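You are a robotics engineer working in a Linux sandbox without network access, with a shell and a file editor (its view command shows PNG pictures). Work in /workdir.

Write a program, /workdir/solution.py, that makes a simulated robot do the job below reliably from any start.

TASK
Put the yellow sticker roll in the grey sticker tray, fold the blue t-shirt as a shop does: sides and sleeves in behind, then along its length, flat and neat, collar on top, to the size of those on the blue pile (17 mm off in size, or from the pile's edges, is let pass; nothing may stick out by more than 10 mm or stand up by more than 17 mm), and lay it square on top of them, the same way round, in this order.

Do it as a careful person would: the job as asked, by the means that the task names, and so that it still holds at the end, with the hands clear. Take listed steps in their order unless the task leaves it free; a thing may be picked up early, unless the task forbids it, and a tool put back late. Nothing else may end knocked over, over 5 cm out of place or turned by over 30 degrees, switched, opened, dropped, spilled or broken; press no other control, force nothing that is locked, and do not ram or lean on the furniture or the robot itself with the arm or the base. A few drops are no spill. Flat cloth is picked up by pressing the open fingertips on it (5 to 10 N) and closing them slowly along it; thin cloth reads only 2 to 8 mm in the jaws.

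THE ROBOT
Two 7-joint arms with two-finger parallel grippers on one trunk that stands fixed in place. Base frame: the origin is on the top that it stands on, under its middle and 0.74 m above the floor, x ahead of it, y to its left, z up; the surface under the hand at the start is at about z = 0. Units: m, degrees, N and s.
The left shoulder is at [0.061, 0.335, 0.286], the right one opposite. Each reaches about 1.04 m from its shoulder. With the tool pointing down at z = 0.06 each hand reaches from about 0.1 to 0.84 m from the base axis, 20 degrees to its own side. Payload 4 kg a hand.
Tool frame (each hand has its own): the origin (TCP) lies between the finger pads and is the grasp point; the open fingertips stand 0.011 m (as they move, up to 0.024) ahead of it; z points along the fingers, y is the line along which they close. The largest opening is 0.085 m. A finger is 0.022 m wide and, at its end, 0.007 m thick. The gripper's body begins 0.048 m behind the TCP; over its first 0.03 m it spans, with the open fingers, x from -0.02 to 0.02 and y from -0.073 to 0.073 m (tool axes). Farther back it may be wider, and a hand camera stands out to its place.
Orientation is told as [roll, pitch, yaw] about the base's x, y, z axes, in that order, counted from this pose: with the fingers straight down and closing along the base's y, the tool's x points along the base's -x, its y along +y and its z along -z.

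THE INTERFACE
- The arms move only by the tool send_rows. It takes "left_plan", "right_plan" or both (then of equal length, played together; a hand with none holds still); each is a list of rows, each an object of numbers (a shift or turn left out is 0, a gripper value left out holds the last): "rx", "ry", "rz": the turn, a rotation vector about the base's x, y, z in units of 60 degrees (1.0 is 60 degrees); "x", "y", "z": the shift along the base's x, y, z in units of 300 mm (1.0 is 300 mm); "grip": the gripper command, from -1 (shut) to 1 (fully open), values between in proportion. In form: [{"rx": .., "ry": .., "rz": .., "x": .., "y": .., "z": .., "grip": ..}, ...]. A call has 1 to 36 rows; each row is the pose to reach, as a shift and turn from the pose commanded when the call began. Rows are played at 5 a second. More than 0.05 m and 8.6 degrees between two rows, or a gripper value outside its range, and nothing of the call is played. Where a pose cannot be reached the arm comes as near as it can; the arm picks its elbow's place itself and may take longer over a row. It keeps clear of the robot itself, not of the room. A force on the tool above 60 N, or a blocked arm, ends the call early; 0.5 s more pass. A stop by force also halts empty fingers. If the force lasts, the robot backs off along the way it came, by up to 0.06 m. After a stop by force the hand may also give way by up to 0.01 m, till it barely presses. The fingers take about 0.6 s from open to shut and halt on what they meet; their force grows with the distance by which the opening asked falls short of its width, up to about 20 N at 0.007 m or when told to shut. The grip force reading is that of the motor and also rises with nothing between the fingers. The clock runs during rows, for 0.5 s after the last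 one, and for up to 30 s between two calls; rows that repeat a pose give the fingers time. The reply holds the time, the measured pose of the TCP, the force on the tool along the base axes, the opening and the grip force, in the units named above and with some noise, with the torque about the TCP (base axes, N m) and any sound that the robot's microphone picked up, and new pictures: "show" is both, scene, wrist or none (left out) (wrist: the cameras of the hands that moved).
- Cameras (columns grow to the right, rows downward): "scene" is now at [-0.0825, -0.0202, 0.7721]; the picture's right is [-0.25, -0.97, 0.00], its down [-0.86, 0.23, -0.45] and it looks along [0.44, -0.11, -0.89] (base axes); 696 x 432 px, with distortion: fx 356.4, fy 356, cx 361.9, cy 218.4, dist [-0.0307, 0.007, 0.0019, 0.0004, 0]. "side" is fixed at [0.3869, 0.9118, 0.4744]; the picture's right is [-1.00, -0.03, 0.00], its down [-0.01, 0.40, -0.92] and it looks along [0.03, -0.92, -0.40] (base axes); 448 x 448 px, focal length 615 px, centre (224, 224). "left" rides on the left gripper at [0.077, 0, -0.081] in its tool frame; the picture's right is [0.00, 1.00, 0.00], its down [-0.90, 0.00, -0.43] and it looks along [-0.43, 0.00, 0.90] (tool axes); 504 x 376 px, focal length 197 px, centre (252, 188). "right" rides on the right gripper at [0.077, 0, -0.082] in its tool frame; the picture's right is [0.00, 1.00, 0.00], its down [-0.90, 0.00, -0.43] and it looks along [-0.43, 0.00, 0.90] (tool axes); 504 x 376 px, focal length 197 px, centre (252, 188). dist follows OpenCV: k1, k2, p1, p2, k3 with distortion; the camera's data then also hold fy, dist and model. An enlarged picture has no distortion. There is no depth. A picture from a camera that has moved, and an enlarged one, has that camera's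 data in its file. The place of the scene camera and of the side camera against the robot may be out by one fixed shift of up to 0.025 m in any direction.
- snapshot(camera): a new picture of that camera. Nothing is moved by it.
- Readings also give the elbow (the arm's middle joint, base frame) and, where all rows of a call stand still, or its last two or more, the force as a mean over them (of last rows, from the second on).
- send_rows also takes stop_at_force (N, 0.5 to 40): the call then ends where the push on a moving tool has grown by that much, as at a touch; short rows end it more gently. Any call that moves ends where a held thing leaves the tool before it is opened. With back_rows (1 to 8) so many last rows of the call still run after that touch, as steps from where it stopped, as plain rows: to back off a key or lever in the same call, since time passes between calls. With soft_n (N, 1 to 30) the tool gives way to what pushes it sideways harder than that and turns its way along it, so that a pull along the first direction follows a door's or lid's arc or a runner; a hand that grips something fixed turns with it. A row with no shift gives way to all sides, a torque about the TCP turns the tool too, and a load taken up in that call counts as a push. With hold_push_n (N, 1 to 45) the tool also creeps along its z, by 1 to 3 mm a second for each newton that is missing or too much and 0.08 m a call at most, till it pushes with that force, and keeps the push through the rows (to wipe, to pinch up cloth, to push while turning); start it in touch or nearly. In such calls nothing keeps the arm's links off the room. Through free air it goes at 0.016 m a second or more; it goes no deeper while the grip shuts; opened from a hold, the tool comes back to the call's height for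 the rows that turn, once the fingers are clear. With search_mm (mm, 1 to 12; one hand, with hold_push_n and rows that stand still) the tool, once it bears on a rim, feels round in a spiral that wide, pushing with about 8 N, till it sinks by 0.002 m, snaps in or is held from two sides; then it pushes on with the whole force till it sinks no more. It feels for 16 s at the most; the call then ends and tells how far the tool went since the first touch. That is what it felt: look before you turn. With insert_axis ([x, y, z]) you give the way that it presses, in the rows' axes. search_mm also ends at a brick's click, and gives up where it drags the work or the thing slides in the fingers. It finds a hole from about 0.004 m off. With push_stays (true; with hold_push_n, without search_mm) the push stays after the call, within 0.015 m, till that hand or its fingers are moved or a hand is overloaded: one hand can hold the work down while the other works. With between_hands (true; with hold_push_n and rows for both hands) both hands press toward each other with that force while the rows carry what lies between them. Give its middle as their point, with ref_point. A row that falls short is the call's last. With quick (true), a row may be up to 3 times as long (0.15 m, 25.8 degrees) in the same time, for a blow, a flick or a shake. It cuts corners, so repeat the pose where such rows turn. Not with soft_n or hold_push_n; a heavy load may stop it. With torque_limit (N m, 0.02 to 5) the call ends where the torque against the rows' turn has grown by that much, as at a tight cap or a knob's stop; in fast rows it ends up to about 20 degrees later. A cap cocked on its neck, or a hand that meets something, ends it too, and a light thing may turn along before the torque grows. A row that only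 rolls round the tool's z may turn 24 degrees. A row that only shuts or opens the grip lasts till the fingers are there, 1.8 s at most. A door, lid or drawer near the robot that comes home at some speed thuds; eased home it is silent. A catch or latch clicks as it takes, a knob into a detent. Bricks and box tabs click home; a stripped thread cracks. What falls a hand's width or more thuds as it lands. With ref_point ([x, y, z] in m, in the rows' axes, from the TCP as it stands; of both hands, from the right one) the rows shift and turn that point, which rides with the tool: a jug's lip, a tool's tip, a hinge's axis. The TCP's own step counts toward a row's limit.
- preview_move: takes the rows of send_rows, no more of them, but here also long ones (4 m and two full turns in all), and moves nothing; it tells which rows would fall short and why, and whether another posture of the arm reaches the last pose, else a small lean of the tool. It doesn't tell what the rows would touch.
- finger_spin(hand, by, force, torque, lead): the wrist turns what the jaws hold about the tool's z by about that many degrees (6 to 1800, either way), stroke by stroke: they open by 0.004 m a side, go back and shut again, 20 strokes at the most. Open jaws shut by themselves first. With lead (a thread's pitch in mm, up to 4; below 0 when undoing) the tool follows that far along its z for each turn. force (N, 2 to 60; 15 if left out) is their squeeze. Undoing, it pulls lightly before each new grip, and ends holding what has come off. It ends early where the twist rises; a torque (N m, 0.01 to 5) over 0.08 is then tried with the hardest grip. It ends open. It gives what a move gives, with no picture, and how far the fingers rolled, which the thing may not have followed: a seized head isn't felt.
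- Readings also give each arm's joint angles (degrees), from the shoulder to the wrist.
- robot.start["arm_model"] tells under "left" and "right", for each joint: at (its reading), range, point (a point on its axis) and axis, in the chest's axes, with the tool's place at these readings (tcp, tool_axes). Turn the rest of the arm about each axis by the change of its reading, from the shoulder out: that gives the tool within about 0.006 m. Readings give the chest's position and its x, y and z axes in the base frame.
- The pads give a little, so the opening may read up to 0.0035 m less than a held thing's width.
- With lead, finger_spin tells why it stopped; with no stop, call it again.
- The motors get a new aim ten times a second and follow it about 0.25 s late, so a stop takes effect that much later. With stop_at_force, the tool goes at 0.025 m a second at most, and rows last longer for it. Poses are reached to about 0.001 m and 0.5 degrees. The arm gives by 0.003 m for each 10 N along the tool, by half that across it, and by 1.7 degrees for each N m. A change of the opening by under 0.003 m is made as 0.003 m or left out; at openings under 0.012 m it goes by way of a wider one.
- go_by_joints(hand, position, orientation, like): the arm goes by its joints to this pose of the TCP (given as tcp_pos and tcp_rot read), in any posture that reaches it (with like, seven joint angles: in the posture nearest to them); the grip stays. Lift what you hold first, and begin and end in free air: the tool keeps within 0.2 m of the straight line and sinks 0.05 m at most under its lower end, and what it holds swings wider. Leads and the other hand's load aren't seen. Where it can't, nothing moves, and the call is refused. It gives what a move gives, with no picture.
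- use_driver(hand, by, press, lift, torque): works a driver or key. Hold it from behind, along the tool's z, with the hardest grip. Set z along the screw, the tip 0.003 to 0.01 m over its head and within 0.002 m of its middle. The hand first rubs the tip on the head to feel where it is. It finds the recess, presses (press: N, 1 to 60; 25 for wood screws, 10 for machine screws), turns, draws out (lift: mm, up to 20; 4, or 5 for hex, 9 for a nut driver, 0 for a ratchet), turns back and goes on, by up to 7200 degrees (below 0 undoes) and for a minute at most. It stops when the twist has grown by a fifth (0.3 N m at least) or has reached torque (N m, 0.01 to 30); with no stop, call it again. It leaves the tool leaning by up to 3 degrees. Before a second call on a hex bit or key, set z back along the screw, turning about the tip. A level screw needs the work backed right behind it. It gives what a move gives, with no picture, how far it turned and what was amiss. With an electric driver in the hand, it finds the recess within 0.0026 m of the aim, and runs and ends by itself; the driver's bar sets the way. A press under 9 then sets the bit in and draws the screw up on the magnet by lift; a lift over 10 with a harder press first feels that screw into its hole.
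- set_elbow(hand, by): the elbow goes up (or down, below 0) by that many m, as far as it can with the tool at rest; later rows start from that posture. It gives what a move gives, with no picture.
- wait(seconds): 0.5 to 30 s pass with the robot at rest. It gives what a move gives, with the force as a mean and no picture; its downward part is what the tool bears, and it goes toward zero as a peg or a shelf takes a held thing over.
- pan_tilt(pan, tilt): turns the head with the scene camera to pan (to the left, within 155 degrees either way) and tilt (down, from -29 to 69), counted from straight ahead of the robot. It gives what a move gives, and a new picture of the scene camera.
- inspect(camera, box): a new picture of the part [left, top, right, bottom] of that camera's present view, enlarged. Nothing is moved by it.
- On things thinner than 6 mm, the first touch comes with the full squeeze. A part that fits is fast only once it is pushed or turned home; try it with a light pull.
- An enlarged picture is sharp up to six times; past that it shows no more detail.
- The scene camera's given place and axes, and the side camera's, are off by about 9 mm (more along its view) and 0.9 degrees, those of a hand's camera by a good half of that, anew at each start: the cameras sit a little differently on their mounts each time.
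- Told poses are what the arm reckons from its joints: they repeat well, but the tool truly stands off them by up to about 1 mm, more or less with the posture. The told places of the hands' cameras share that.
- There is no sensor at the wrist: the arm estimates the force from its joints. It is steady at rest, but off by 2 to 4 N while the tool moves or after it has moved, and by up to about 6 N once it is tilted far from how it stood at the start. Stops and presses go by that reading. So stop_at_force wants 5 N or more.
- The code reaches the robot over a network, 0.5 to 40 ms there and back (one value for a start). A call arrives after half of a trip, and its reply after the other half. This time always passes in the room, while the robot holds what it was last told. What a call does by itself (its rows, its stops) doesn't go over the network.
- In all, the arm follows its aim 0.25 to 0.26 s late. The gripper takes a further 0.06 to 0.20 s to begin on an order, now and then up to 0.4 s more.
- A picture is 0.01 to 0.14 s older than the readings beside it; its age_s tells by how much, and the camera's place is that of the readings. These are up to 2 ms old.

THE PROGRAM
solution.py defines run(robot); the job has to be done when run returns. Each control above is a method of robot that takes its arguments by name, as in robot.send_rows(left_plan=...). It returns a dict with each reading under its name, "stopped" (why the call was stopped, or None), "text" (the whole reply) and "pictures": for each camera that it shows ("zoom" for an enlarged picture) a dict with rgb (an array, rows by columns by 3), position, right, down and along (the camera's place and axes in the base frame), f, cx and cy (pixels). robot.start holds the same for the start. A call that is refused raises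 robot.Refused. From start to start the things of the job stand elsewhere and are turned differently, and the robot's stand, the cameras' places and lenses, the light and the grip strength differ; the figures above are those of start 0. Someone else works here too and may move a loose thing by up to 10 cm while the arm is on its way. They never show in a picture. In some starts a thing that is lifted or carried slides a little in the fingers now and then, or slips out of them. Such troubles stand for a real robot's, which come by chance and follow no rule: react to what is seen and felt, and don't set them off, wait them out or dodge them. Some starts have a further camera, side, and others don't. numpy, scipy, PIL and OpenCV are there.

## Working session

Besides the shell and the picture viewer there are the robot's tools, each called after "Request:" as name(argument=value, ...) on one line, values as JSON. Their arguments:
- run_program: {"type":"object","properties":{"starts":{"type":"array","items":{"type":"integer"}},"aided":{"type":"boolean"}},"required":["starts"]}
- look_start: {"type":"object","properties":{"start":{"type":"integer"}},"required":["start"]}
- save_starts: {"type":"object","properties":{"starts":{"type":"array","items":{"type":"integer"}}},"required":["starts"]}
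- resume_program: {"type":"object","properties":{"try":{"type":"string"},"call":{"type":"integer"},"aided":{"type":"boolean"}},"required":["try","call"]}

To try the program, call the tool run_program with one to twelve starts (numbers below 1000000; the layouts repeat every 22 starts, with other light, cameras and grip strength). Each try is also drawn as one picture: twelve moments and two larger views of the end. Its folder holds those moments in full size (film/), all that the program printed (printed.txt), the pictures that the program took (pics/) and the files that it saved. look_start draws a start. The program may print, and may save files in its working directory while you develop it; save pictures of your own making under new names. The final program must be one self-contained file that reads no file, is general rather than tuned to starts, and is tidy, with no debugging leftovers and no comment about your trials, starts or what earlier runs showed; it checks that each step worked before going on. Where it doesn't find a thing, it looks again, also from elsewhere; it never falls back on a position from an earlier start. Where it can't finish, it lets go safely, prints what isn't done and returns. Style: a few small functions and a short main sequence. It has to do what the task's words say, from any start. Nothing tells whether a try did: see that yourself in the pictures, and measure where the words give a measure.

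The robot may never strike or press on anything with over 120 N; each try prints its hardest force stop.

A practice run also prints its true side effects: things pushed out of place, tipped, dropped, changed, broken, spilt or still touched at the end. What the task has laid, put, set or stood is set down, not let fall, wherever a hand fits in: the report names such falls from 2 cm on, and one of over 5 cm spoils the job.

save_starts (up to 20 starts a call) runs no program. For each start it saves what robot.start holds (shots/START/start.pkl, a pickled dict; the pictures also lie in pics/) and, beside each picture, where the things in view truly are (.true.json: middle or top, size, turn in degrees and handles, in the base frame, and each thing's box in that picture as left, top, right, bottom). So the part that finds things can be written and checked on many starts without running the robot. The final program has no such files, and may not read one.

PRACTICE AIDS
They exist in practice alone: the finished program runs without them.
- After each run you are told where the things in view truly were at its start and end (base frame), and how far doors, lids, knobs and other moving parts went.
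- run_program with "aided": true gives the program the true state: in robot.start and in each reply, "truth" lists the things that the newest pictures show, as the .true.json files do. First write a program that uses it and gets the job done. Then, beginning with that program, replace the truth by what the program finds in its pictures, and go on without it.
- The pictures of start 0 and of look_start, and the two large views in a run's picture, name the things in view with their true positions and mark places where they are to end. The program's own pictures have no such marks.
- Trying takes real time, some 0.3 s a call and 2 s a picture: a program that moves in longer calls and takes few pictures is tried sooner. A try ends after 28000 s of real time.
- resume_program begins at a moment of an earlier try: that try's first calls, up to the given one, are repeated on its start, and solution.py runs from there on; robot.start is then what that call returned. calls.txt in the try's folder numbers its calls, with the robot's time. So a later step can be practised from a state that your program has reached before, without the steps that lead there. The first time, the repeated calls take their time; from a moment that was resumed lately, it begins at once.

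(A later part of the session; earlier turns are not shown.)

```bash
cd /workdir && ls dev && cat dev/a_head.py dev/b_see.py
```

```text
a_head.py
b_see.py
build.sh
c_arms.py
d_steps.py
data.py
e1.py
e10.py
e2.py
e3.py
e4.py
e5.py
e6.py
e7.py
e8.py
e9.py
err.pkl
fake.py
lib.py
mk.sh
mont.py
steps.py
steps2.py
t1.py
t2.py
t3.py
var.py
var.sh
vis.py
z_dev.py
"""Put the sticker roll in its tray, fold the t-shirt, and lay it on the pile.

The shirt lies face down, collar towards the robot.  Both hands fold its sides in and bring the hem up to the
collar.  One hand spins that packet half round on the table.  Both then take it by the collar end, where nothing
can fall open, and lay it over onto the pile, so that it ends face up with the collar towards the robot.

A place on a level is (x, y, angle).  A shirt's own axes are u, from the neck to the hem, and v, to the left of u.
"""
from collections import namedtuple

import cv2
import numpy as np
from scipy.optimize import least_squares
from scipy.spatial.transform import Rotation


def mirrored(left_half):
    """The whole outline of a thing that is alike on both sides of its u axis."""
    half = np.array(left_half)
    return np.vstack([half, half[::-1] * (1, -1)])


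HEM, HALF_WIDTH, CREASE, FOLD = 0.435, 0.166, 0.0945, 0.213
COLLAR = [(0.0, 0.009), (-0.003, 0.028), (-0.008, 0.043), (-0.015, 0.053), (-0.003, 0.068), (0.007, CREASE)]
SLEEVE = [(0.032, 0.156), (0.052, 0.194), (0.094, 0.263), (0.185, 0.206), (0.169, HALF_WIDTH)]
OPEN_SHIRT = mirrored(COLLAR + SLEEVE + [(HEM, HALF_WIDTH)])
STRIP = mirrored(COLLAR + [(HEM, CREASE)])
HALF_FOLDED = np.vstack([STRIP[:len(STRIP) // 2], OPEN_SHIRT[len(OPEN_SHIRT) // 2:]])
PACKET = mirrored(COLLAR + [(FOLD, CREASE)])
PILE = mirrored([(0.002, 0.009), (-0.001, 0.028), (-0.009, 0.049), (0.002, 0.063), (0.013, 0.087), (0.098, 0.088),
                 (0.193, 0.082), (0.204, 0.074), (0.208, 0.01)])
TRAY = mirrored([(-0.065, 0.05), (0.065, 0.05)])
CLOTH, TRAY_RIM, TRAY_FLOOR, ROLL_HEIGHT = 0.003, 0.022, 0.004, 0.024


class Trouble(Exception):
    """A step did not go as it should."""


def to_base(place, points):
    c, s = np.cos(place[2]), np.sin(place[2])
    return np.asarray(points) @ [[c, s], [-s, c]] + place[:2]


def to_own(place, points):
    c, s = np.cos(place[2]), np.sin(place[2])
    return (np.asarray(points) - place[:2]) @ [[c, -s], [s, c]]


def outside(shape, points):
    """How far each point lies outside the outline (below 0 within it)."""
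    sides = np.roll(shape, -1, axis=0) - shape
    rel = np.reshape(points, (-1, 1, 2)) - shape
    along = np.clip((rel * sides).sum(2) / (sides ** 2).sum(1), 0, 1)
    distance = np.linalg.norm(rel - along[..., None] * sides, axis=2).min(1)
    spans = (rel[..., 1] < 0) != (rel[..., 1] < sides[:, 1])
    crosses = spans & (rel[..., 0] < sides[:, 0] * rel[..., 1] / (sides[:, 1] + 1e-12))
    return np.where(crosses.sum(1) % 2, -distance, distance)


# ---------------------------------------------------------------- seeing

CELL = 0.003
MAP_CORNER = np.array([-0.1, -0.7])
MAP_CELLS = MAP_CORNER + CELL * np.mgrid[:330, :430].transpose(1, 2, 0)
Cloth = namedtuple("Cloth", "place length half_width raggedness")


class View:
    """A picture from a hand's camera; `error` is the shift and turn by which that camera sits off its told place."""

    def __init__(self, picture, error=np.zeros(6)):
        self.picture = picture
        self.centre = np.array([picture["cx"], picture["cy"]]) - 0.5
        self.correct(error)
        rgb = np.log(cv2.GaussianBlur(picture["rgb"].astype(np.float32), (0, 0), 0.6) + 4)
        red = rgb[..., 0]
        table = np.median(rgb[(red >= np.percentile(red, 70)) & (red <= np.percentile(red, 95))], axis=0)
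        rgb -= table
        self.light, self.blue = rgb[..., 1], rgb[..., 2] - rgb[..., 0]
        self.yellow = rgb[..., 1] - rgb[..., 2]

    def correct(self, error):
        axes = np.array([self.picture[name] for name in ("right", "down", "along")]).T
        self.place = self.picture["position"] + axes @ error[:3]
        self.axes = axes @ Rotation.from_rotvec(error[3:]).as_matrix()

    def to_level(self, pixels, z):
        flat = (np.reshape(pixels, (-1, 2)) - self.centre) / self.picture["f"]
        rays = np.c_[flat, np.ones(len(flat))] @ self.axes.T
        return self.place[:2] + rays[:, :2] * (z - self.place[2]) / np.minimum(rays[:, 2:], -1e-3)

    def to_pixels(self, points, z):
        rays = (np.concatenate([points, np.full_like(points[..., :1], z)], axis=-1) - self.place) @ self.axes
        return self.centre + self.picture["f"] * rays[..., :2] / np.maximum(rays[..., 2:], 1e-3)

    def sample(self, image, points, z):
        """The image's values at a 2-d array of points on a level; 0 where they are out of view."""
        return cv2.remap(image.astype(np.float32), self.to_pixels(points, z).astype(np.float32), None, cv2.INTER_LINEAR)

    def cloth_edge(self, place, shape, z):
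        """The pixels round the patch of blue cloth that covers most of the shape at this place."""
        mask = cv2.resize(self.blue, None, fx=3, fy=3, interpolation=cv2.INTER_LINEAR) > 0.42
        _, patches = cv2.connectedComponents(mask.astype(np.uint8))
        corners = np.round(self.to_pixels(to_base(place, shape), z) * 3 + 1).clip(-9999, 9999).astype(np.int32)
        covered = patches[cv2.fillPoly(np.zeros(mask.shape, np.uint8), [corners], 1) > 0]
        if not covered.any():
            return np.zeros((0, 2))
        patch = (patches == np.bincount(covered[covered > 0]).argmax()).astype(np.uint8)
        edge = (cv2.findContours(patch, cv2.RETR_EXTERNAL, cv2.CHAIN_APPROX_NONE)[0][0][::6, 0] - 1) / 3
        return edge[((edge > 1) & (edge < np.array(self.blue.shape[::-1]) - 2)).all(1)]


def best_match(evidence, shape, angles, rim):
    """The place on the map where the evidence is highest within the shape and lowest just round it, and its score."""
    middle = (shape.min(0) + shape.max(0)) / 2
    half = int((np.linalg.norm(shape - middle, axis=1).max() + rim) / CELL) + 1
    padded = cv2.copyMakeBorder(evidence, half, half, half, half, cv2.BORDER_CONSTANT, value=0)
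    disc = cv2.getStructuringElement(cv2.MORPH_ELLIPSE, (2 * int(rim / CELL) + 1,) * 2)
    best = (-np.inf, None)
    for angle in np.radians(angles):
        corners = (to_base([0, 0, angle], shape - middle) / CELL + half)[:, ::-1]
        within = cv2.fillPoly(np.zeros((2 * half + 1,) * 2, np.float32), [np.int32(corners * 16)], 1, shift=4)
        around = cv2.dilate(within, disc) - within
        scores = cv2.matchTemplate(padded, within / within.sum() - around / around.sum(), cv2.TM_CCORR)
        _, score, _, (column, row) = cv2.minMaxLoc(scores)
        if score > best[0]:
            best = (score, np.array([*to_base([*MAP_CELLS[row, column], angle], -middle), angle]))
    return best


def fit(misfit, guess):
    return least_squares(misfit, guess, loss="cauchy", f_scale=0.002, x_scale=0.01, max_nfev=40).x


def find_cloth(view, shape, facing=0, folded=False):
    """Blue cloth of this shape, or None.  The length and width of a folded one are measured too."""
    z = 2 * CLOTH if folded else CLOTH
    score, place = best_match(view.sample(view.blue > 0.5, MAP_CELLS, z), shape, facing + np.arange(-40, 41, 4), 0.03)
    edge = view.to_level(view.cloth_edge(place, shape, z), z)
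    if score < 0.55 or len(edge) < 50:
        return None
    size = shape.max(0)

    def misfit(x):
        return outside(shape * (1 + folded * x[3:] / size), to_own(x[:3], edge))

    x = fit(misfit, [*place, 0, 0])
    return Cloth(x[:3], *(size + folded * x[3:]), np.percentile(abs(misfit(x)), 98))


def calibrate(views, shirt):
    """The errors of the hands' cameras under which all their views of the open shirt agree."""
    edges = [(hand, view, view.cloth_edge(shirt, OPEN_SHIRT, CLOTH)[::2]) for hand, view in views]

    def misfit(x):
        parts = [x[3:] * 0.3]
        for hand, view, edge in edges:
            view.correct(x[3:9] if hand == "left" else x[9:])
            parts.append(outside(OPEN_SHIRT, to_own(x[:3], view.to_level(edge, CLOTH))))
        return np.concatenate(parts)

    x = least_squares(misfit, np.r_[shirt, np.zeros(12)], loss="soft_l1", f_scale=0.003, x_scale=0.01, max_nfev=15).x
    x = fit(misfit, x)
    return {"left": x[3:9], "right": x[9:]}, x[:3], np.median(abs(misfit(x)))


def find_pile(view):
    """The place of the pile's top shirt and its height, which its apparent size tells; None if there is none."""
    score, place = best_match(view.sample(view.blue > 0.5, MAP_CELLS, 0.04), PILE, np.arange(-40, 41, 4), 0.03)
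    edge = view.cloth_edge(place, PILE, 0.04)
    if score < 0.7 or len(edge) < 50:
        return None
    x = fit(lambda x: outside(PILE, to_own(x[:3], view.to_level(edge, x[3] - 0.004))), [*place, 0.04])
    return x[:3], x[3]


def find_tray(view):
    """The tray's place, or None."""
    blue = cv2.GaussianBlur(view.blue, (0, 0), 1.5)
    grey = np.clip(blue / 0.1, 0, 1) * (blue < 0.26) * np.clip(-view.light / 0.25, 0, 1) * (view.light > -1.3)
    evidence = view.sample(np.maximum(grey, view.yellow > 0.45), MAP_CELLS, 0.7 * TRAY_RIM)
    score, place = best_match(evidence, TRAY, np.arange(0, 180, 6), 0.015)
    return place if score > 0.45 else None


def find_roll(view, pile, pile_top):
    """The middle of the roll, be it on the pile or down on the table; None if there is none."""
    count, patches, stats, _ = cv2.connectedComponentsWithStats(((view.yellow > 0.6) & (view.light > -1.2)).astype(np.uint8))
    for patch in 1 + np.argsort(-stats[1:, cv2.CC_STAT_AREA])[:3]:
        hull = cv2.convexHull(np.argwhere(patches == patch)[:, ::-1].astype(np.int32))[:, 0]
        for base in (pile_top, 0):
            z = base + ROLL_HEIGHT / 2
            middle, size, _ = cv2.minAreaRect(view.to_level(hull, z).astype(np.float32))
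            if not base or outside(PILE, to_own(pile, middle))[0] < 0.005:
                break
        if 0.03 < min(size) < 0.065 and max(size) < 0.13:
            return np.array([*middle, z])
    return None


def find_far_edge(view, shirt):
    """The x at which the table ends beyond the hem: where the picture darkens most sharply."""
    xs = to_base(shirt, (HEM, 0))[0] + np.arange(0.0, 0.16, 0.002)
    grid = np.stack(np.meshgrid(xs, shirt[1] + np.arange(-0.1, 0.15, 0.005), indexing="ij"), axis=-1)
    light = view.sample(view.light, grid, 0)
    clear = cv2.dilate(view.sample(view.blue, grid, 0), np.ones((5, 1))) < 0.3
    drop = (light[:-2] - light[2:]) * clear[1:-1]
    return xs[1 + int(np.median(drop.argmax(0)))]
```

```bash
cd /workdir && cat dev/c_arms.py dev/d_steps.py
```

```text
# ---------------------------------------------------------------- moving

SIDE = {"left": 1, "right": -1}
WIDE = 0.085
X, Y, Z, LEAN, YAW, GAP = 0, 1, 2, slice(3, 5), 5, 6


def unit(angle):
    return np.array([np.cos(angle), np.sin(angle)])


def shoulder(hand):
    return np.array([0.061, 0.335 * SIDE[hand], 0.286])


def turn_of(pose):
    lean = pose[LEAN]
    return Rotation.from_rotvec([-lean[1], lean[0], 0], degrees=True) * Rotation.from_euler("z", pose[YAW], degrees=True)


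def tcp_of(pose):
    """The fingertips swing forward as the jaws close; the TCP lies that far behind them."""
    ahead = np.sqrt(0.057 ** 2 - (max(pose[GAP], 0.003) / 2 - 0.005) ** 2) - 0.0328
    return pose[:3] + turn_of(pose).apply([0, 0, ahead])


def at(hand, xy, z, yaw, gap, lean=(0, 0), give=None):
    """A pose: the fingertips' place, the lean of the wrist along x and y, the yaw and the opening.

    Where the wrist would be too near to its shoulder or too far from it, it leans further along `give`."""
    out = np.array(xy) - shoulder(hand)[:2]
    give = out / np.linalg.norm(out) if give is None else give
    for extra in [*sorted(range(-35, 36), key=abs), 0]:
        pose = np.array([*xy, z, *(lean + extra * give), yaw, gap])
        wrist = pose[:3] + turn_of(pose).apply([0, 0, 0.334]) - shoulder(hand)
        if np.hypot(*wrist[:2]) > 0.285 and np.linalg.norm(wrist) < 0.70:
            break
    return pose


def changed(pose, shift=(0, 0), up=0.0, gap=None):
    return np.array([*(pose[:3] + [*shift, up]), *pose[3:GAP], pose[GAP] if gap is None else gap])


class Arms:
    """Both arms, and the poses that they were last told."""

    def __init__(self, robot):
        self.robot, self.reply = robot, robot.start
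        self.pose = {hand: np.array([0, 0, 0, 0, 0, 180, self.opening(hand)]) for hand in SIDE}
        for hand in SIDE:
            self.take_stock(hand)

    def opening(self, hand):
        return self.reply[hand + "_gripper_width"]

    def take_stock(self, hand):
        """Go on from the measured pose."""
        pose = self.pose[hand].copy()
        turn = Rotation.from_euler("xyz", self.reply[hand + "_tcp_rot"], degrees=True)
        up = turn.apply([0, 0, 1])
        pose[LEAN] = np.degrees(np.arccos(min(up[2], 1))) * up[:2] / max(np.hypot(*up[:2]), 1e-9)
        pose[YAW] += (turn_of(pose).inv() * turn).as_rotvec(degrees=True)[2]
        pose[:3] += self.reply[hand + "_tcp_pos"] - tcp_of(pose)
        self.pose[hand] = pose

    def by_joints(self, hand, pose, like):
        """Go to the pose in a posture that leaves every joint room for the job."""
        self.reply = self.robot.go_by_joints(hand=hand, position=tcp_of(pose).tolist(), like=like,
                                             orientation=turn_of(pose).as_euler("xyz", degrees=True).tolist())
        self.pose[hand] = changed(pose, gap=self.pose[hand][GAP])
        self.take_stock(hand)

    def row(self, hand, pose):
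        shift = (tcp_of(pose) - tcp_of(self.pose[hand])) / 0.3
        turn = (turn_of(pose) * turn_of(self.pose[hand]).inv()).as_rotvec(degrees=True) / 60
        return dict(zip(("x", "y", "z", "rx", "ry", "rz", "grip"), map(float, [*shift, *turn, 2 * min(pose[GAP] / WIDE, 1) - 1])))

    def move(self, ways, step=0.04, **options):
        """Take each hand through its poses (one, or as many as the other hand); Trouble if it does not get there."""
        ways = np.array([np.vstack([self.pose[hand], way]) for hand, way in ways.items()]).transpose(1, 0, 2), list(ways)
        stations, hands = ways
        rows = []
        for start, end in zip(stations, stations[1:]):
            count = max(max(np.linalg.norm(d[:3]) / step, np.linalg.norm(d[3:GAP]) / 7.5) for d in end - start)
            rows += list(np.linspace(start, end, max(int(np.ceil(count)), 1) + 1)[1:])
        for first in range(0, len(rows), 36):
            part = rows[first:first + 36]
            plans = {hand + "_plan": [self.row(hand, poses[i]) for poses in part] for i, hand in enumerate(hands)}
            self.reply = self.robot.send_rows(**plans, **options)
            self.pose.update(zip(hands, part[-1]))
            if self.reply["stopped"] or "out of reach" in self.reply["text"]:
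                short = max(np.linalg.norm(tcp_of(self.pose[hand]) - self.reply[hand + "_tcp_pos"]) for hand in hands)
                for hand in hands:
                    self.take_stock(hand)
                if self.reply["stopped"] or short > 0.008:
                    raise Trouble(self.reply["stopped"] or "a hand could not reach its pose")

    def lift(self, hands, up):
        self.move({hand: changed(self.pose[hand], up=up) for hand in hands})


# ---------------------------------------------------------------- the job

LOOK_HEIGHT = 0.32
Pinch = namedtuple("Pinch", "point inward gap yaw lean")


class Job:
    """The arms, and what their cameras last showed."""

    def __init__(self, robot):
        self.arms = Arms(robot)
        self.error = {hand: np.zeros(6) for hand in SIDE}
        self.shirt = self.pile = self.pile_top = self.far_edge = None

    def look(self, **spots):
        """The views from above these spots (x, y, yaw)."""
        poses = {hand: at(hand, spot[:2], LOOK_HEIGHT, spot[2], WIDE) for hand, spot in spots.items()}
        self.arms.move({hand: [pose, pose] for hand, pose in poses.items()}, show="wrist")
        return {hand: self.view(hand) for hand in spots}

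    def view(self, hand):
        return View(self.arms.reply["pictures"][hand], self.error[hand])

    def search(self, hand, spot, finder, name):
        """What the finder makes of the view from above the spot, or else from round about it."""
        for dx, dy in ((0, 0), (0.04, -0.05), (-0.04, 0.05), (0.08, 0.03)):
            found = finder(self.look(**{hand: (spot[0] + dx, spot[1] + dy, spot[2])})[hand])
            if found is not None:
                return found
        raise Trouble(f"the {name} was not found")

    def park(self, hand):
        xy, yaw = ((0.42, 0.24), 270) if hand == "left" else ((0.40, -0.27), 135)
        self.arms.move({hand: at(hand, xy, 0.26, yaw, WIDE)})

    def see_shirt(self, shape, facing=0, folded=False):
        self.park("left")
        middle = to_base(self.shirt.place, (shape.min(0) + shape.max(0)) / 2)
        self.shirt = self.search("right", (middle[0], middle[1] + 0.02, 90),
                                 lambda view: find_cloth(view, shape, facing, folded), "t-shirt")

    def see_pile(self):
        middle = (0.47, 0.24) if self.pile is None else to_base(self.pile, (0.1, 0))
        self.pile, self.pile_top = self.search("left", (middle[0], middle[1] - 0.05, 270), find_pile, "pile")


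def survey(job):
    """Find the shirt and the table's far edge, and by the shirt's outline the true places of the cameras."""
    job.arms.by_joints("left", at("left", (0.42, 0.22), LOOK_HEIGHT, 180, WIDE), [10, 15, 0, 82, 0, 83, -10])
    job.arms.by_joints("right", at("right", (0.42, -0.15), LOOK_HEIGHT, 180, WIDE), [25, 18, 0, 80, 0, 82, -25])
    for _ in range(3):
        shirt = job.search("right", (0.42, -0.15, 180), lambda view: find_cloth(view, OPEN_SHIRT), "t-shirt")
        x, y = to_base(shirt.place, (0.22, 0))
        first = job.look(left=(0.42, 0.2, 180), right=(x + 0.04, y, 180))
        second = job.look(left=(0.40, 0.2, 270), right=(x, y - 0.03, 90))
        error, place, misfit = calibrate([*first.items(), *second.items()], shirt.place)
        if misfit < 0.0012:
            job.error, job.shirt = error, shirt._replace(place=place)
            job.far_edge = find_far_edge(job.view("right"), place)
            return
    raise Trouble("the views of the t-shirt do not agree")


def roll_to_tray(job):
    """Move the roll till it is seen to lie in the tray."""
    arms = job.arms
    job.park("right")
    job.see_pile()
    for _ in range(5):
        tray = job.search("left", (0.33, 0.25, 180), find_tray, "sticker tray")
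        roll = job.search("left", (0.36, 0.25, 180), lambda view: find_roll(view, job.pile, job.pile_top), "sticker roll")
        if outside(TRAY, to_own(tray, roll[:2]))[0] < -0.03:
            return
        try:
            carry_roll(job, roll, tray)
        except Trouble as trouble:
            print("sticker roll:", trouble)
            arms.move({"left": changed(arms.pose["left"], gap=0.066)})
        arms.lift(["left"], 0.06)
    raise Trouble("the sticker roll is not in the tray")


def carry_roll(job, roll, tray):
    arms = job.arms
    lean = max(np.linalg.norm(at("left", xy, 0.02, 0, 0)[LEAN]) for xy in (roll[:2], tray[:2])) + 3

    def holding(xy, base, gap):
        """The pose with the middle of the roll in the pads, if it lies on this base."""
        out = xy - shoulder("left")[:2]
        bearing = np.arctan2(out[1], out[0])
        tips = xy - 0.004 * np.sin(np.radians(lean)) * unit(bearing)
        return at("left", tips, base + 0.008, 180 + np.degrees(bearing), gap, lean * unit(bearing))

    base = roll[2] - ROLL_HEIGHT / 2
    over = holding(roll[:2], base + 0.05, WIDE)
    arms.move({"left": [over, over]}, show="wrist")
    seen = find_roll(job.view("left"), job.pile, job.pile_top)
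    if seen is None or np.linalg.norm(seen - roll) > 0.012:
        raise Trouble("it has moved")
    spot = (seen[:2] + roll[:2]) / 2
    arms.move({"left": holding(spot, base, 0.08)}, step=0.025)
    arms.move({"left": [holding(spot, base, gap) for gap in (0.065, 0.052)]})
    arms.move({"left": changed(arms.pose["left"], gap=0)})
    if arms.opening("left") < 0.015:
        raise Trouble("the fingers missed it")
    clear = max(job.pile_top, TRAY_RIM) + 0.012
    arms.move({"left": [changed(holding(xy, z, 0.052), gap=0) for xy, z in
                        ((spot, clear), (tray[:2], clear), (tray[:2], TRAY_FLOOR + 0.001))]}, step=0.03)
    arms.move({"left": changed(arms.pose["left"], gap=0.066)})


def pinch_pose(hand, pinch, gap, z, tilt=0.0):
    """The inner finger stands on the pinch's point, whatever the opening."""
    centre = pinch.point - pinch.inward * max(gap, 0.006) / 2
    across = np.array([-pinch.inward[1], pinch.inward[0]])
    return at(hand, centre, z, pinch.yaw, gap, pinch.lean - tilt * pinch.inward, give=across)


def take_up(arms, pinches, z, least, thickness=0.0):
    """Press the open fingers on the cloth by its edge, and draw the outer one in; Trouble if too little is caught."""
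    def way(hand, steps):
        pinch = pinches[hand]
        return [pinch_pose(hand, pinch, gap, z + up, np.degrees(thickness / (max(gap, 0.018) + 0.007)))
                for gap, up in steps(pinch.gap)]

    arms.move({hand: way(hand, lambda gap: [(gap, 0.07), (gap, 0.02), (gap, 0.008), (gap, 0)]) for hand in pinches})
    arms.move({hand: way(hand, lambda gap: [(g, 0) for g in (*np.linspace(gap, 0.014, 5)[1:], 0)]) for hand in pinches})
    if min(arms.opening(hand) for hand in pinches) < least:
        raise Trouble("the fingers missed the cloth")


def let_go(arms, onward):
    """Open in the air, so that the pinched edge drops flat, and leave onward, the way that cannot hook it."""
    arms.move({hand: changed(arms.pose[hand], gap=0.022) for hand in onward})
    arms.move({hand: [changed(arms.pose[hand], way * far, up, 0.045) for far, up in ((0.014, 0), (0.035, 0.008), (0.04, 0.05))]
               for hand, way in onward.items()})


def turn_over(arms, pinches, reaches, heights):
    """Swing the pinched edge over a crease that lies `reach` inward of each pinch, to end at that height."""
    def arc(hand):
        pinch, reach, height = pinches[hand], reaches[hand], heights[hand]
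        span = reach + np.sqrt(reach ** 2 - (height - 0.012) ** 2) - 0.003
        return [pinch_pose(hand, pinch._replace(point=pinch.point + pinch.inward * span * t), 0,
                           0.003 + 0.7 * reach * np.sin(np.pi * t) + (height - 0.003) * t)
                for t in np.linspace(0, 1, 3 + int(max(reaches.values()) / 0.013))[1:]]

    arms.move({hand: arc(hand) for hand in pinches})
    let_go(arms, {hand: pinch.inward for hand, pinch in pinches.items()})


SLEEVE_PINCH, SIDE_PINCH, SIDE_HEIGHTS = (0.102, 0.234, 0.026), (0.395, 0.139, 0.030), (0.035, 0.024)
HEM_MARGIN, HEM_HEIGHT, HEM_INSET, FOLD_AT = 0.030, 0.04, 0.025, 0.217
NECK_PINCH, NECK_GAP, NECK_INSET, DROP, LAY_SHORT = 0.038, 0.042, 0.022, 0.05, 0.0


def fold_side(job, near):
    """Fold in the side of the hand `near`, which takes the sleeve while the other takes the hem."""
    far = "right" if near == "left" else "left"
    place, side = job.shirt.place, SIDE[near]
    inward, yaw = unit(place[2] - side * np.pi / 2), 180 + np.degrees(place[2])
    spots = {near: SLEEVE_PINCH, far: SIDE_PINCH}
    pinches = {hand: Pinch(to_base(place, (u, side * v)), inward, gap, yaw, np.zeros(2)) for hand, (u, v, gap) in spots.items()}
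    job.arms.move({near: pinch_pose(near, pinches[near], 0.03, 0.12)})
    take_up(job.arms, pinches, 0.0, 0.0017)
    turn_over(job.arms, pinches, {hand: v - CREASE for hand, (_, v, _) in spots.items()}, dict(zip((near, far), SIDE_HEIGHTS)))


def slide(arms, start, end, presses, z, gap):
    """Press on the cloth at these spots (u, v, yaw) and slide it from one place to another."""
    def way(hand, steps):
        u, v, yaw = presses[hand]
        places = [(start + (end - start) * t, up) for t, up in steps]
        return [at(hand, to_base(place, (u, v)), z + up, yaw + np.degrees(place[2]), gap) for place, up in places]

    arms.move({hand: way(hand, [(0, 0.07), (0, 0.02), (0, 0.008), (0, 0), (0, 0)]) for hand in presses})
    arms.move({hand: way(hand, [(1, 0), (1, 0)]) for hand in presses}, step=0.018)
    arms.lift(presses, 0.07)


def room_by_pile(job):
    """The y at which the pile begins."""
    return to_base(job.pile, PILE)[:, 1].min() - 0.01


def centre_shirt(job):
    """Slide the half folded shirt to where both hands reach all of it."""
    goal = np.array([min(0.175, job.far_edge - HEM - 0.012), min(-0.03, room_by_pile(job) - CREASE - 0.025), 0])
    job.arms.move({"right": at("right", to_base(job.shirt.place, (0.36, 0.05)), 0.15, 180, 0.02)})
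    slide(job.arms, job.shirt.place, goal, {"left": (0.09, 0.06, 180), "right": (0.33, 0.05, 180)}, 0.002, 0.02)
    job.shirt = job.shirt._replace(place=goal)


def end_pinches(cloth, u, inward, gap, inset):
    """A pinch for each hand near the corners of one end of the cloth, its camera and wrist facing outward."""
    across = unit(cloth.place[2] + np.pi / 2)
    leftward = np.sign(across[1])
    yaw = np.degrees(np.arctan2(*(leftward * across)[::-1]))
    return {hand: Pinch(to_base(cloth.place, (u, side * leftward * (cloth.half_width - inset))), inward * unit(cloth.place[2]),
                        gap, yaw + 90 + 90 * side, 4 * side * leftward * across) for hand, side in SIDE.items()}


def fold_length(job):
    """Bring the hem up to the collar."""
    u = job.shirt.length - HEM_MARGIN
    pinches = end_pinches(job.shirt, u, -1, HEM_MARGIN + 0.004, HEM_INSET)
    job.arms.move({"right": pinch_pose("right", pinches["right"], 0.03, 0.12)})
    take_up(job.arms, pinches, 0.001, 0.0017)
    turn_over(job.arms, pinches, dict.fromkeys(SIDE, u - FOLD_AT - 0.003), dict.fromkeys(SIDE, HEM_HEIGHT))


def spin_packet(job):
    """Spin the packet half round under one hand, into the open."""
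    place = job.shirt.place
    start = np.array([*to_base(place, (FOLD / 2, 0)), place[2]])
    end = np.array([0.40, min(-0.06, room_by_pile(job) - 0.17), np.radians(-188)])
    job.park("right")
    slide(job.arms, start, end, {"left": (0, 0, 270)}, 0.006, 0.08)
    job.shirt = job.shirt._replace(place=np.array([end[0] + FOLD / 2, end[1], np.pi]))


def lay_on_pile(job):
    """Lift the packet by its collar end, set its fold on the pile's far edge and lay it over towards the robot."""
    arms, packet, top = job.arms, job.shirt, job.pile_top
    pinches = end_pinches(packet, NECK_PINCH, 1, NECK_GAP, NECK_INSET)
    arms.move({"right": pinch_pose("right", pinches["right"], 0.03, 0.12)})
    take_up(arms, pinches, 0.003, 0.004, thickness=0.005)
    length = packet.length - NECK_PINCH + 0.008
    quarter = np.linspace(0, np.pi / 2, 12)[1:]
    arms.move({hand: [pinch_pose(hand, pinch._replace(point=pinch.point + pinch.inward * 0.1 * (1 - np.cos(a))), 0,
                                 0.003 + (length + top + 0.025) * np.sin(a), 11 * np.cos(a)) for a in quarter]
               for hand, pinch in pinches.items()})
    pile = Cloth(job.pile, FOLD, packet.half_width, 0)
    far = 0.0985 + (packet.length + 0.015) / 2
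    run = np.sqrt(length ** 2 - (DROP - 0.018) ** 2) - LAY_SHORT

    def over(hand, u, z, tilt):
        return pinch_pose(hand, end_pinches(pile, u, -1, 0, NECK_INSET)[hand], 0, top + z, -tilt)

    arms.move({hand: [over(hand, far + 0.01, length + up, 25) for up in (0.025, 0)] for hand in SIDE}, step=0.03)
    arms.move({hand: [over(hand, far + 0.01 - (run + 0.01) * np.sin(a) ** 1.15, DROP + (length - DROP) * abs(np.cos(a)) ** 1.15,
                           25 * (1 - a / quarter[-1])) for a in quarter] for hand in SIDE})
    let_go(arms, dict.fromkeys(SIDE, -unit(job.pile[2])))


def work(job):
    survey(job)
    roll_to_tray(job)
    job.see_shirt(OPEN_SHIRT)
    fold_side(job, "left")
    job.see_shirt(HALF_FOLDED)
    centre_shirt(job)
    job.see_shirt(HALF_FOLDED)
    fold_side(job, "right")
    job.see_shirt(STRIP, folded=True)
    fold_length(job)
    job.see_shirt(PACKET, folded=True)
    spin_packet(job)
    job.see_shirt(PACKET, facing=180, folded=True)
    job.see_pile()
    lay_on_pile(job)
    job.park("right")
    job.look(left=(*(to_base(job.pile, (0.1, 0)) - (0, 0.05)), 270))


def run(robot):
    job = Job(robot)
    try:
        work(job)
    except Trouble as trouble:
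        print("Not done:", trouble)
```

```bash
cd /workdir && cat dev/z_dev.py dev/build.sh dev/mk.sh dev/fake.py dev/mont.py; ls runs
```

```text
# ---- dev add-on
import builtins, time, traceback, pickle
_log = open("log.txt", "w"); _print = builtins.print
def log(*a): _print(*a, file=_log, flush=True)
def print(*a): _print(*a); log(*a)
_L = {0:(0.186,-0.1),1:(0.169,-0.143),2:(0.16,-0.137),3:(0.159,-0.167),4:(0.139,-0.145),5:(0.175,-0.122),6:(0.111,-0.159),7:(0.178,-0.169),8:(0.187,-0.179),9:(0.166,-0.19),10:(0.128,-0.175),11:(0.203,-0.175)}
r3 = lambda x, n=3: np.round(np.asarray(x, float), n).tolist()
class Spy:
    def __init__(s, robot): s.r, s.start, s.Refused, s.n = robot, robot.start, robot.Refused, 0
    def __getattr__(s, name):
        def call(**k):
            L = getattr(s.r, name)(**k); s.n += 1; s.last = L
            if name not in ("inspect", "snapshot"):
                log(s.n, "t=%.1f" % L["time"], *["%s %s F=%s w=%.4f J=%s" % (h[0], r3(L[h+"_tcp_pos"]), r3(L[h+"_ft_force"],0), L[h+"_gripper_width"], [int(j) for j in L[h+"_joint angles"]]) for h in SIDE if h+"_plan" in k or k.get("hand") == h])
                for l in L["text"].split("\n"):
                    if "out of reach" in l or l.startswith("stopped") or "sound" in l: log("  !!", l[:200])
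            return L
        return call
def shirt_truth(reply):
    for t in reply.get("truth") or []:
        if t["name"] == "blue t-shirt": log("  TRUTH", {k: t[k] for k in ("neck", "corners", "own_corners", "top_z")})
def closeup(job, hand, xy, z, r):
    v = job.view(hand); q = v.to_pixels(np.array(xy) + np.array([[1,1],[1,-1],[-1,1],[-1,-1]])*r, z)
    job.arms.robot.inspect(camera=hand, box=[max(0,int(q[:,0].min())), max(0,int(q[:,1].min())), min(504,int(q[:,0].max())), min(376,int(q[:,1].max()))])
def traced(f):
    def g(*a, **k):
        log(">>", f.__name__, *[x for x in a if isinstance(x, str)]); return f(*a, **k)
    return g
for _n in "survey roll_to_tray fold_side centre_shirt fold_length spin_packet lay_on_pile take_up turn_over let_go".split(): globals()[_n] = traced(globals()[_n])
_see = Job.see_shirt
def _see2(job, shape, *a, **k):
    try: _see(job, shape, *a, **k)
    finally:
        c = job.shirt; log("  SEEN", r3(c.place[:2],4), round(np.degrees(c.place[2]),1), r3(c[1:],4)); shirt_truth(job.arms.reply)
        if shape is STRIP or shape is PACKET: closeup(job, "right", to_base(c.place, (shape.min(0)+shape.max(0))/2), 0, (shape.max(0)-shape.min(0))/2+0.025)
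Job.see_shirt = _see2
def run(robot):
    T0 = time.time(); spy = Spy(robot); job = Job(spy)
    necks = [t["neck"][:2] for t in robot.start.get("truth") or [] if "neck" in t]
    if necks and "VAR" in globals():
        k = min(_L, key=lambda k: np.linalg.norm(np.array(_L[k]) - necks[0])); globals().update(VAR.get(k, {})); log("variant", VAR.get(k))
    try:
        work(job)
    except Trouble as t: print("Not done:", t)
    except Exception: log(traceback.format_exc()); print("CRASH", traceback.format_exc()[-200:])
    pickle.dump({k: v for k, v in vars(job).items() if k not in ("arms", "shirt")}, open("job.pkl", "wb"))
    try:
        shirt_truth(job.arms.reply); closeup(job, "left", to_base(job.pile, (0.1, 0)), 0.05, 0.15)
        if "side" in robot.start["pictures"]: spy.inspect(camera="side", box=[0, 200, 280, 420])
    except Exception as e: log("end", repr(e))
    log("real", round(time.time() - T0))
#!/bin/bash
cd /workdir/dev; echo "${1:-VAR={\}}" > var.py; ./mk.sh a_head.py b_see.py c_arms.py d_steps.py var.py z_dev.py
#!/bin/bash
cd /workdir/dev; cat "$@" > /workdir/solution.py; python3 -m py_compile /workdir/solution.py && echo ok; date
#!/usr/bin/env python3
"""dry run of solution.py against a kinematics-free mock: catches code errors and over-long rows"""
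import sys, os, pickle, json, runpy, numpy as np
from scipy.spatial.transform import Rotation as Rot
class Refused(Exception): pass
class Fake:
    Refused = Refused
    def __init__(s, k):
        s.start = pickle.load(open(f'/workdir/shots/{k}/start.pkl','rb'))
        s.start['truth'] = json.load(open(f'/workdir/shots/{k}/pics/000_scene.true.json'))['things']
        s.start.setdefault('stopped', None); s.st = dict(s.start); s.n = 0; s.st['time'] = 0
    def reply(s):
        s.n += 1; r = dict(s.st); r['pictures'] = dict(s.start['pictures'], zoom=s.start['pictures']['left']); r['text'] = ''; return r
    def send_rows(s, left_plan=None, right_plan=None, **kw):
        if left_plan and right_plan: assert len(left_plan) == len(right_plan)
        for h, plan in (('left', left_plan), ('right', right_plan)):
            if plan is None: continue
            assert 1 <= len(plan) <= 36; json.dumps(plan)
            p0, r0 = np.zeros(3), Rot.identity()
            for row in plan:
                p = 0.3*np.array([row.get(k,0) for k in 'xyz']); r = Rot.from_rotvec(60*np.array([row.get('r'+k,0) for k in 'xyz']), degrees=True)
                d = (r*r0.inv()).as_rotvec(degrees=True); lim = 24 if np.linalg.norm(d[:2]) < 0.01 and np.linalg.norm(p-p0) < 1e-6 else 8.6
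                assert np.linalg.norm(p-p0) <= 0.05 and np.linalg.norm(d) <= lim, (h, np.linalg.norm(p-p0), d); p0, r0 = p, r
                if 'grip' in row: s.st[h+'_gripper_width'] = max(0.05 if s.st['time'] < 45 and s.st[h+'_gripper_width'] > 0.045 else 0.006, (row['grip']+1)/2*0.085)
            s.st[h+'_tcp_pos'] = list(s.st[h+'_tcp_pos'] + p)
            s.st[h+'_tcp_rot'] = list((r*Rot.from_euler('xyz', s.st[h+'_tcp_rot'], degrees=True)).as_euler('xyz', degrees=True))
        s.st['time'] += 0.5 + 0.2*len(left_plan or right_plan)
        return s.reply()
    def go_by_joints(s, hand, position, orientation, like=None):
        s.st[hand+'_tcp_pos'], s.st[hand+'_tcp_rot'] = position, orientation; return s.reply()
    def __getattr__(s, name):
        if name in ('inspect','snapshot','wait','pan_tilt','set_elbow','preview_move'): return lambda **k: s.reply()
def patch(G, F):
    st = {'roll': 0}
    def find_cloth(view, shape, facing=0, folded=False):
        p = np.array([0.5,-0.06,np.pi]) if facing else np.array([0.17,-0.04,0.02]) if folded else np.array([0.17,-0.12,0.05])
        return G['Cloth'](p, *shape.max(0), 0.003)
    def find_roll(*a):
        st['roll'] += 1; return np.array([0.53,0.25,0.054]) if st['roll'] < 3 else np.array([0.2,0.25,0.012])
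    G.update(find_cloth=find_cloth, find_roll=find_roll, find_tray=lambda v: np.array([0.2,0.25,1.]), find_pile=lambda v: (np.array([0.41,0.28,0.05]), 0.042),
             find_far_edge=lambda *a: 0.62, calibrate=lambda v, p: ({h: np.zeros(6) for h in ('left','right')}, p, 0.0004))
os.makedirs('/tmp/fake', exist_ok=True); os.chdir('/tmp/fake')
for k in sys.argv[1:] or ['0']:
    F = Fake(k); G = runpy.run_path('/workdir/solution.py')['run'].__globals__ if 0 else {}; exec(open('/workdir/solution.py').read(), G); patch(G, F); G['run'](F); print('dry run', k, 'calls', F.n, 'time', round(F.st['time']))
#!/usr/bin/env python3
import sys,cv2,numpy as np,os
# mont.py out cols height files...
out,cols,H=sys.argv[1],int(sys.argv[2]),int(sys.argv[3])
ims=[]
for f in sys.argv[4:]:
    im=cv2.imread(f); im=cv2.resize(im,(int(im.shape[1]*H/im.shape[0]),H),interpolation=cv2.INTER_CUBIC if H>im.shape[0] else cv2.INTER_AREA)
    cv2.putText(im,os.path.basename(f)[:-4],(4,14),0,0.5,(0,255,255),1); ims.append(im)
rows=[np.hstack(ims[i:i+cols]) for i in range(0,len(ims),cols)]
W=max(r.shape[1] for r in rows)
cv2.imwrite('/workdir/pics/'+out+'.png',np.vstack([np.pad(r,((0,0),(0,W-r.shape[1]),(0,0))) for r in rows]))
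002_start1
003_start0
004_start0
004_start2
005_start0
005_start1
005_start2
005_start4
005_start5
005_start6
006_start0
006_start1
006_start11
006_start2
006_start3
006_start6
006_start7
006_start8
007_start0
008_start0
008_start2
008_start3
008_start5
008_start7
008_start8
009_start0
010_start0
011_start0
012_start0
013_start0
014_start0
015_start22
015_start23
015_start24
015_start25
015_start26
015_start27
015_start28
015_start29
015_start30
015_start31
015_start32
015_start33
016_start22
016_start23
016_start24
016_start26
016_start28
016_start29
016_start32
016_start33
```

```bash
cd /workdir && dev/build.sh && python3 dev/fake.py 0
```

```text
ok
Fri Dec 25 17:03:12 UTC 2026
dry run 0 calls 72 time 145
```

Request:
run_program(starts=[22,23,24,28], aided=true)

```text
start 22: the program ran to its end; ended at 97 s after 37 calls; force stops 0; side effects: day shirt is still touched; picture: runs/017_start22/film.png
truly, at the start (base frame, m): yellow sticker roll middle [0.539, 0.253, 0.054], turned 94.0 degrees; day tray top [0.266, 0.289, 0.004], turned 103.0 degrees; blue t-shirt middle [0.389, -0.1, 0.002], its own corners (two of the hem, then the upper outer ends) [[0.62, 0.067, 0.002], [0.621, -0.266, 0.002], [0.274, -0.352, 0.003], [0.274, 0.153, 0.003]], the middle of its top edge [0.186, -0.1, 0.002], 100% lying open; folded blue t-shirt middle [0.513, 0.246, 0.031], turned 95.0 degrees; folded blue t-shirt middle [0.511, 0.251, 0.01], turned 93.0 degrees; grey sticker tray middle [0.266, 0.289, 0.011], turned 103.0 degrees; pliers middle [0.27, 0.588, 0.068], turned 170.0 degrees
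truly, at the end (base frame, m): yellow sticker roll middle [0.269, 0.289, 0.016], turned 93.0 degrees; day tray top [0.266, 0.289, 0.004], turned 103.0 degrees; blue t-shirt middle [0.38, -0.069, 0.004], its own corners (two of the hem, then the upper outer ends) [[0.606, -0.012, 0.018], [0.599, -0.196, 0.003], [0.268, -0.276, 0.003], [0.272, -0.1, 0.012]], the middle of its top edge [0.179, -0.038, 0.002], 75% lying open; folded blue t-shirt middle [0.513, 0.246, 0.031], turned 95.0 degrees; folded blue t-shirt middle [0.511, 0.251, 0.01], turned 93.0 degrees
Not done: the fingers missed the cloth

start 23: the program ran to its end; ended at 139 s after 56 calls; force stops 0; side effects: none; picture: runs/017_start23/film.png
truly, at the start (base frame, m): yellow sticker roll middle [0.475, 0.289, 0.054], turned 96.0 degrees; day tray top [0.227, 0.338, 0.004], turned 99.0 degrees; blue t-shirt middle [0.372, -0.134, 0.002], its own corners (two of the hem, then the upper outer ends) [[0.596, 0.042, 0.002], [0.61, -0.29, 0.002], [0.268, -0.391, 0.003], [0.246, 0.113, 0.003]], the middle of its top edge [0.169, -0.143, 0.002], 100% lying open; folded blue t-shirt middle [0.449, 0.281, 0.031], turned 98.0 degrees; folded blue t-shirt middle [0.447, 0.285, 0.01], turned 95.0 degrees; pliers middle [0.22, 0.588, 0.068], turned 170.0 degrees; grey sticker tray middle [0.227, 0.338, 0.011], turned 99.0 degrees; steel parts dish middle [0.24, 0.74, 0.081], turned 90.0 degrees
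truly, at the end (base frame, m): yellow sticker roll middle [0.229, 0.341, 0.016], turned 107.0 degrees; day tray top [0.227, 0.338, 0.004], turned 99.0 degrees; blue t-shirt middle [0.388, -0.057, 0.011], its own corners (two of the hem, then the upper outer ends) [[0.484, -0.105, 0.007], [0.495, -0.034, 0.012], [0.404, -0.114, 0.015], [0.418, -0.009, 0.011]], the middle of its top edge [0.505, -0.064, 0.002], 27% lying open; folded blue t-shirt middle [0.449, 0.281, 0.031], turned 98.0 degrees; folded blue t-shirt middle [0.447, 0.285, 0.01], turned 95.0 degrees; grey sticker tray middle [0.227, 0.338, 0.011], turned 99.0 degrees
Not done: stopped in row 2 (left hand): the held thing left the tool; the commanded pose is now the measured one

start 24: the program ran to its end; ended at 175 s after 72 calls; force stops 0; side effects: none; picture: runs/017_start24/film.png
truly, at the start (base frame, m): yellow sticker roll middle [0.531, 0.292, 0.054], turned 93.0 degrees; day tray top [0.185, 0.23, 0.004], turned 97.0 degrees; blue t-shirt middle [0.363, -0.133, 0.002], its own corners (two of the hem, then the upper outer ends) [[0.591, 0.038, 0.002], [0.598, -0.295, 0.002], [0.253, -0.388, 0.003], [0.243, 0.117, 0.003]], the middle of its top edge [0.16, -0.137, 0.002], 100% lying open; folded blue t-shirt middle [0.505, 0.286, 0.031], turned 94.0 degrees; folded blue t-shirt middle [0.503, 0.292, 0.01], turned 91.0 degrees; pliers middle [0.27, 0.588, 0.068], turned 170.0 degrees
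truly, at the end (base frame, m): yellow sticker roll middle [0.187, 0.228, 0.016], turned 58.0 degrees; day tray top [0.185, 0.23, 0.004], turned 97.0 degrees; blue t-shirt middle [0.495, 0.292, 0.052], its own corners (two of the hem, then the upper outer ends) [[0.38, 0.246, 0.052], [0.382, 0.325, 0.049], [0.488, 0.249, 0.052], [0.482, 0.343, 0.055]], the middle of its top edge [0.394, 0.275, 0.048], 28% lying open; folded blue t-shirt middle [0.505, 0.286, 0.031], turned 94.0 degrees; folded blue t-shirt middle [0.503, 0.292, 0.01], turned 91.0 degrees

start 28: the program ran to its end; ended at 66 s after 26 calls; force stops 0; side effects: none; picture: runs/017_start28/film.png
truly, at the start (base frame, m): yellow sticker roll middle [0.493, 0.213, 0.054], turned 91.0 degrees; day tray top [0.238, 0.244, 0.004], turned 76.0 degrees; blue t-shirt middle [0.313, -0.141, 0.002], its own corners (two of the hem, then the upper outer ends) [[0.528, 0.046, 0.002], [0.559, -0.285, 0.002], [0.221, -0.402, 0.003], [0.176, 0.1, 0.003]], the middle of its top edge [0.111, -0.159, 0.002], 100% lying open; folded blue t-shirt middle [0.467, 0.208, 0.031], turned 92.0 degrees; folded blue t-shirt middle [0.468, 0.216, 0.01], turned 89.0 degrees; grey sticker tray middle [0.238, 0.244, 0.011], turned 76.0 degrees
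truly, at the end (base frame, m): yellow sticker roll middle [0.237, 0.242, 0.016], turned 78.0 degrees; day tray top [0.238, 0.244, 0.004], turned 76.0 degrees; blue t-shirt middle [0.318, -0.17, 0.004], its own corners (two of the hem, then the upper outer ends) [[0.537, -0.095, 0.018], [0.56, -0.28, 0.002], [0.223, -0.398, 0.002], [0.215, -0.212, 0.015]], the middle of its top edge [0.113, -0.154, 0.002], 78% lying open; folded blue t-shirt middle [0.467, 0.208, 0.031], turned 92.0 degrees; folded blue t-shirt middle [0.468, 0.216, 0.01], turned 89.0 degrees; grey sticker tray middle [0.238, 0.244, 0.011], turned 76.0 degrees
Not done: a hand could not reach its pose
```

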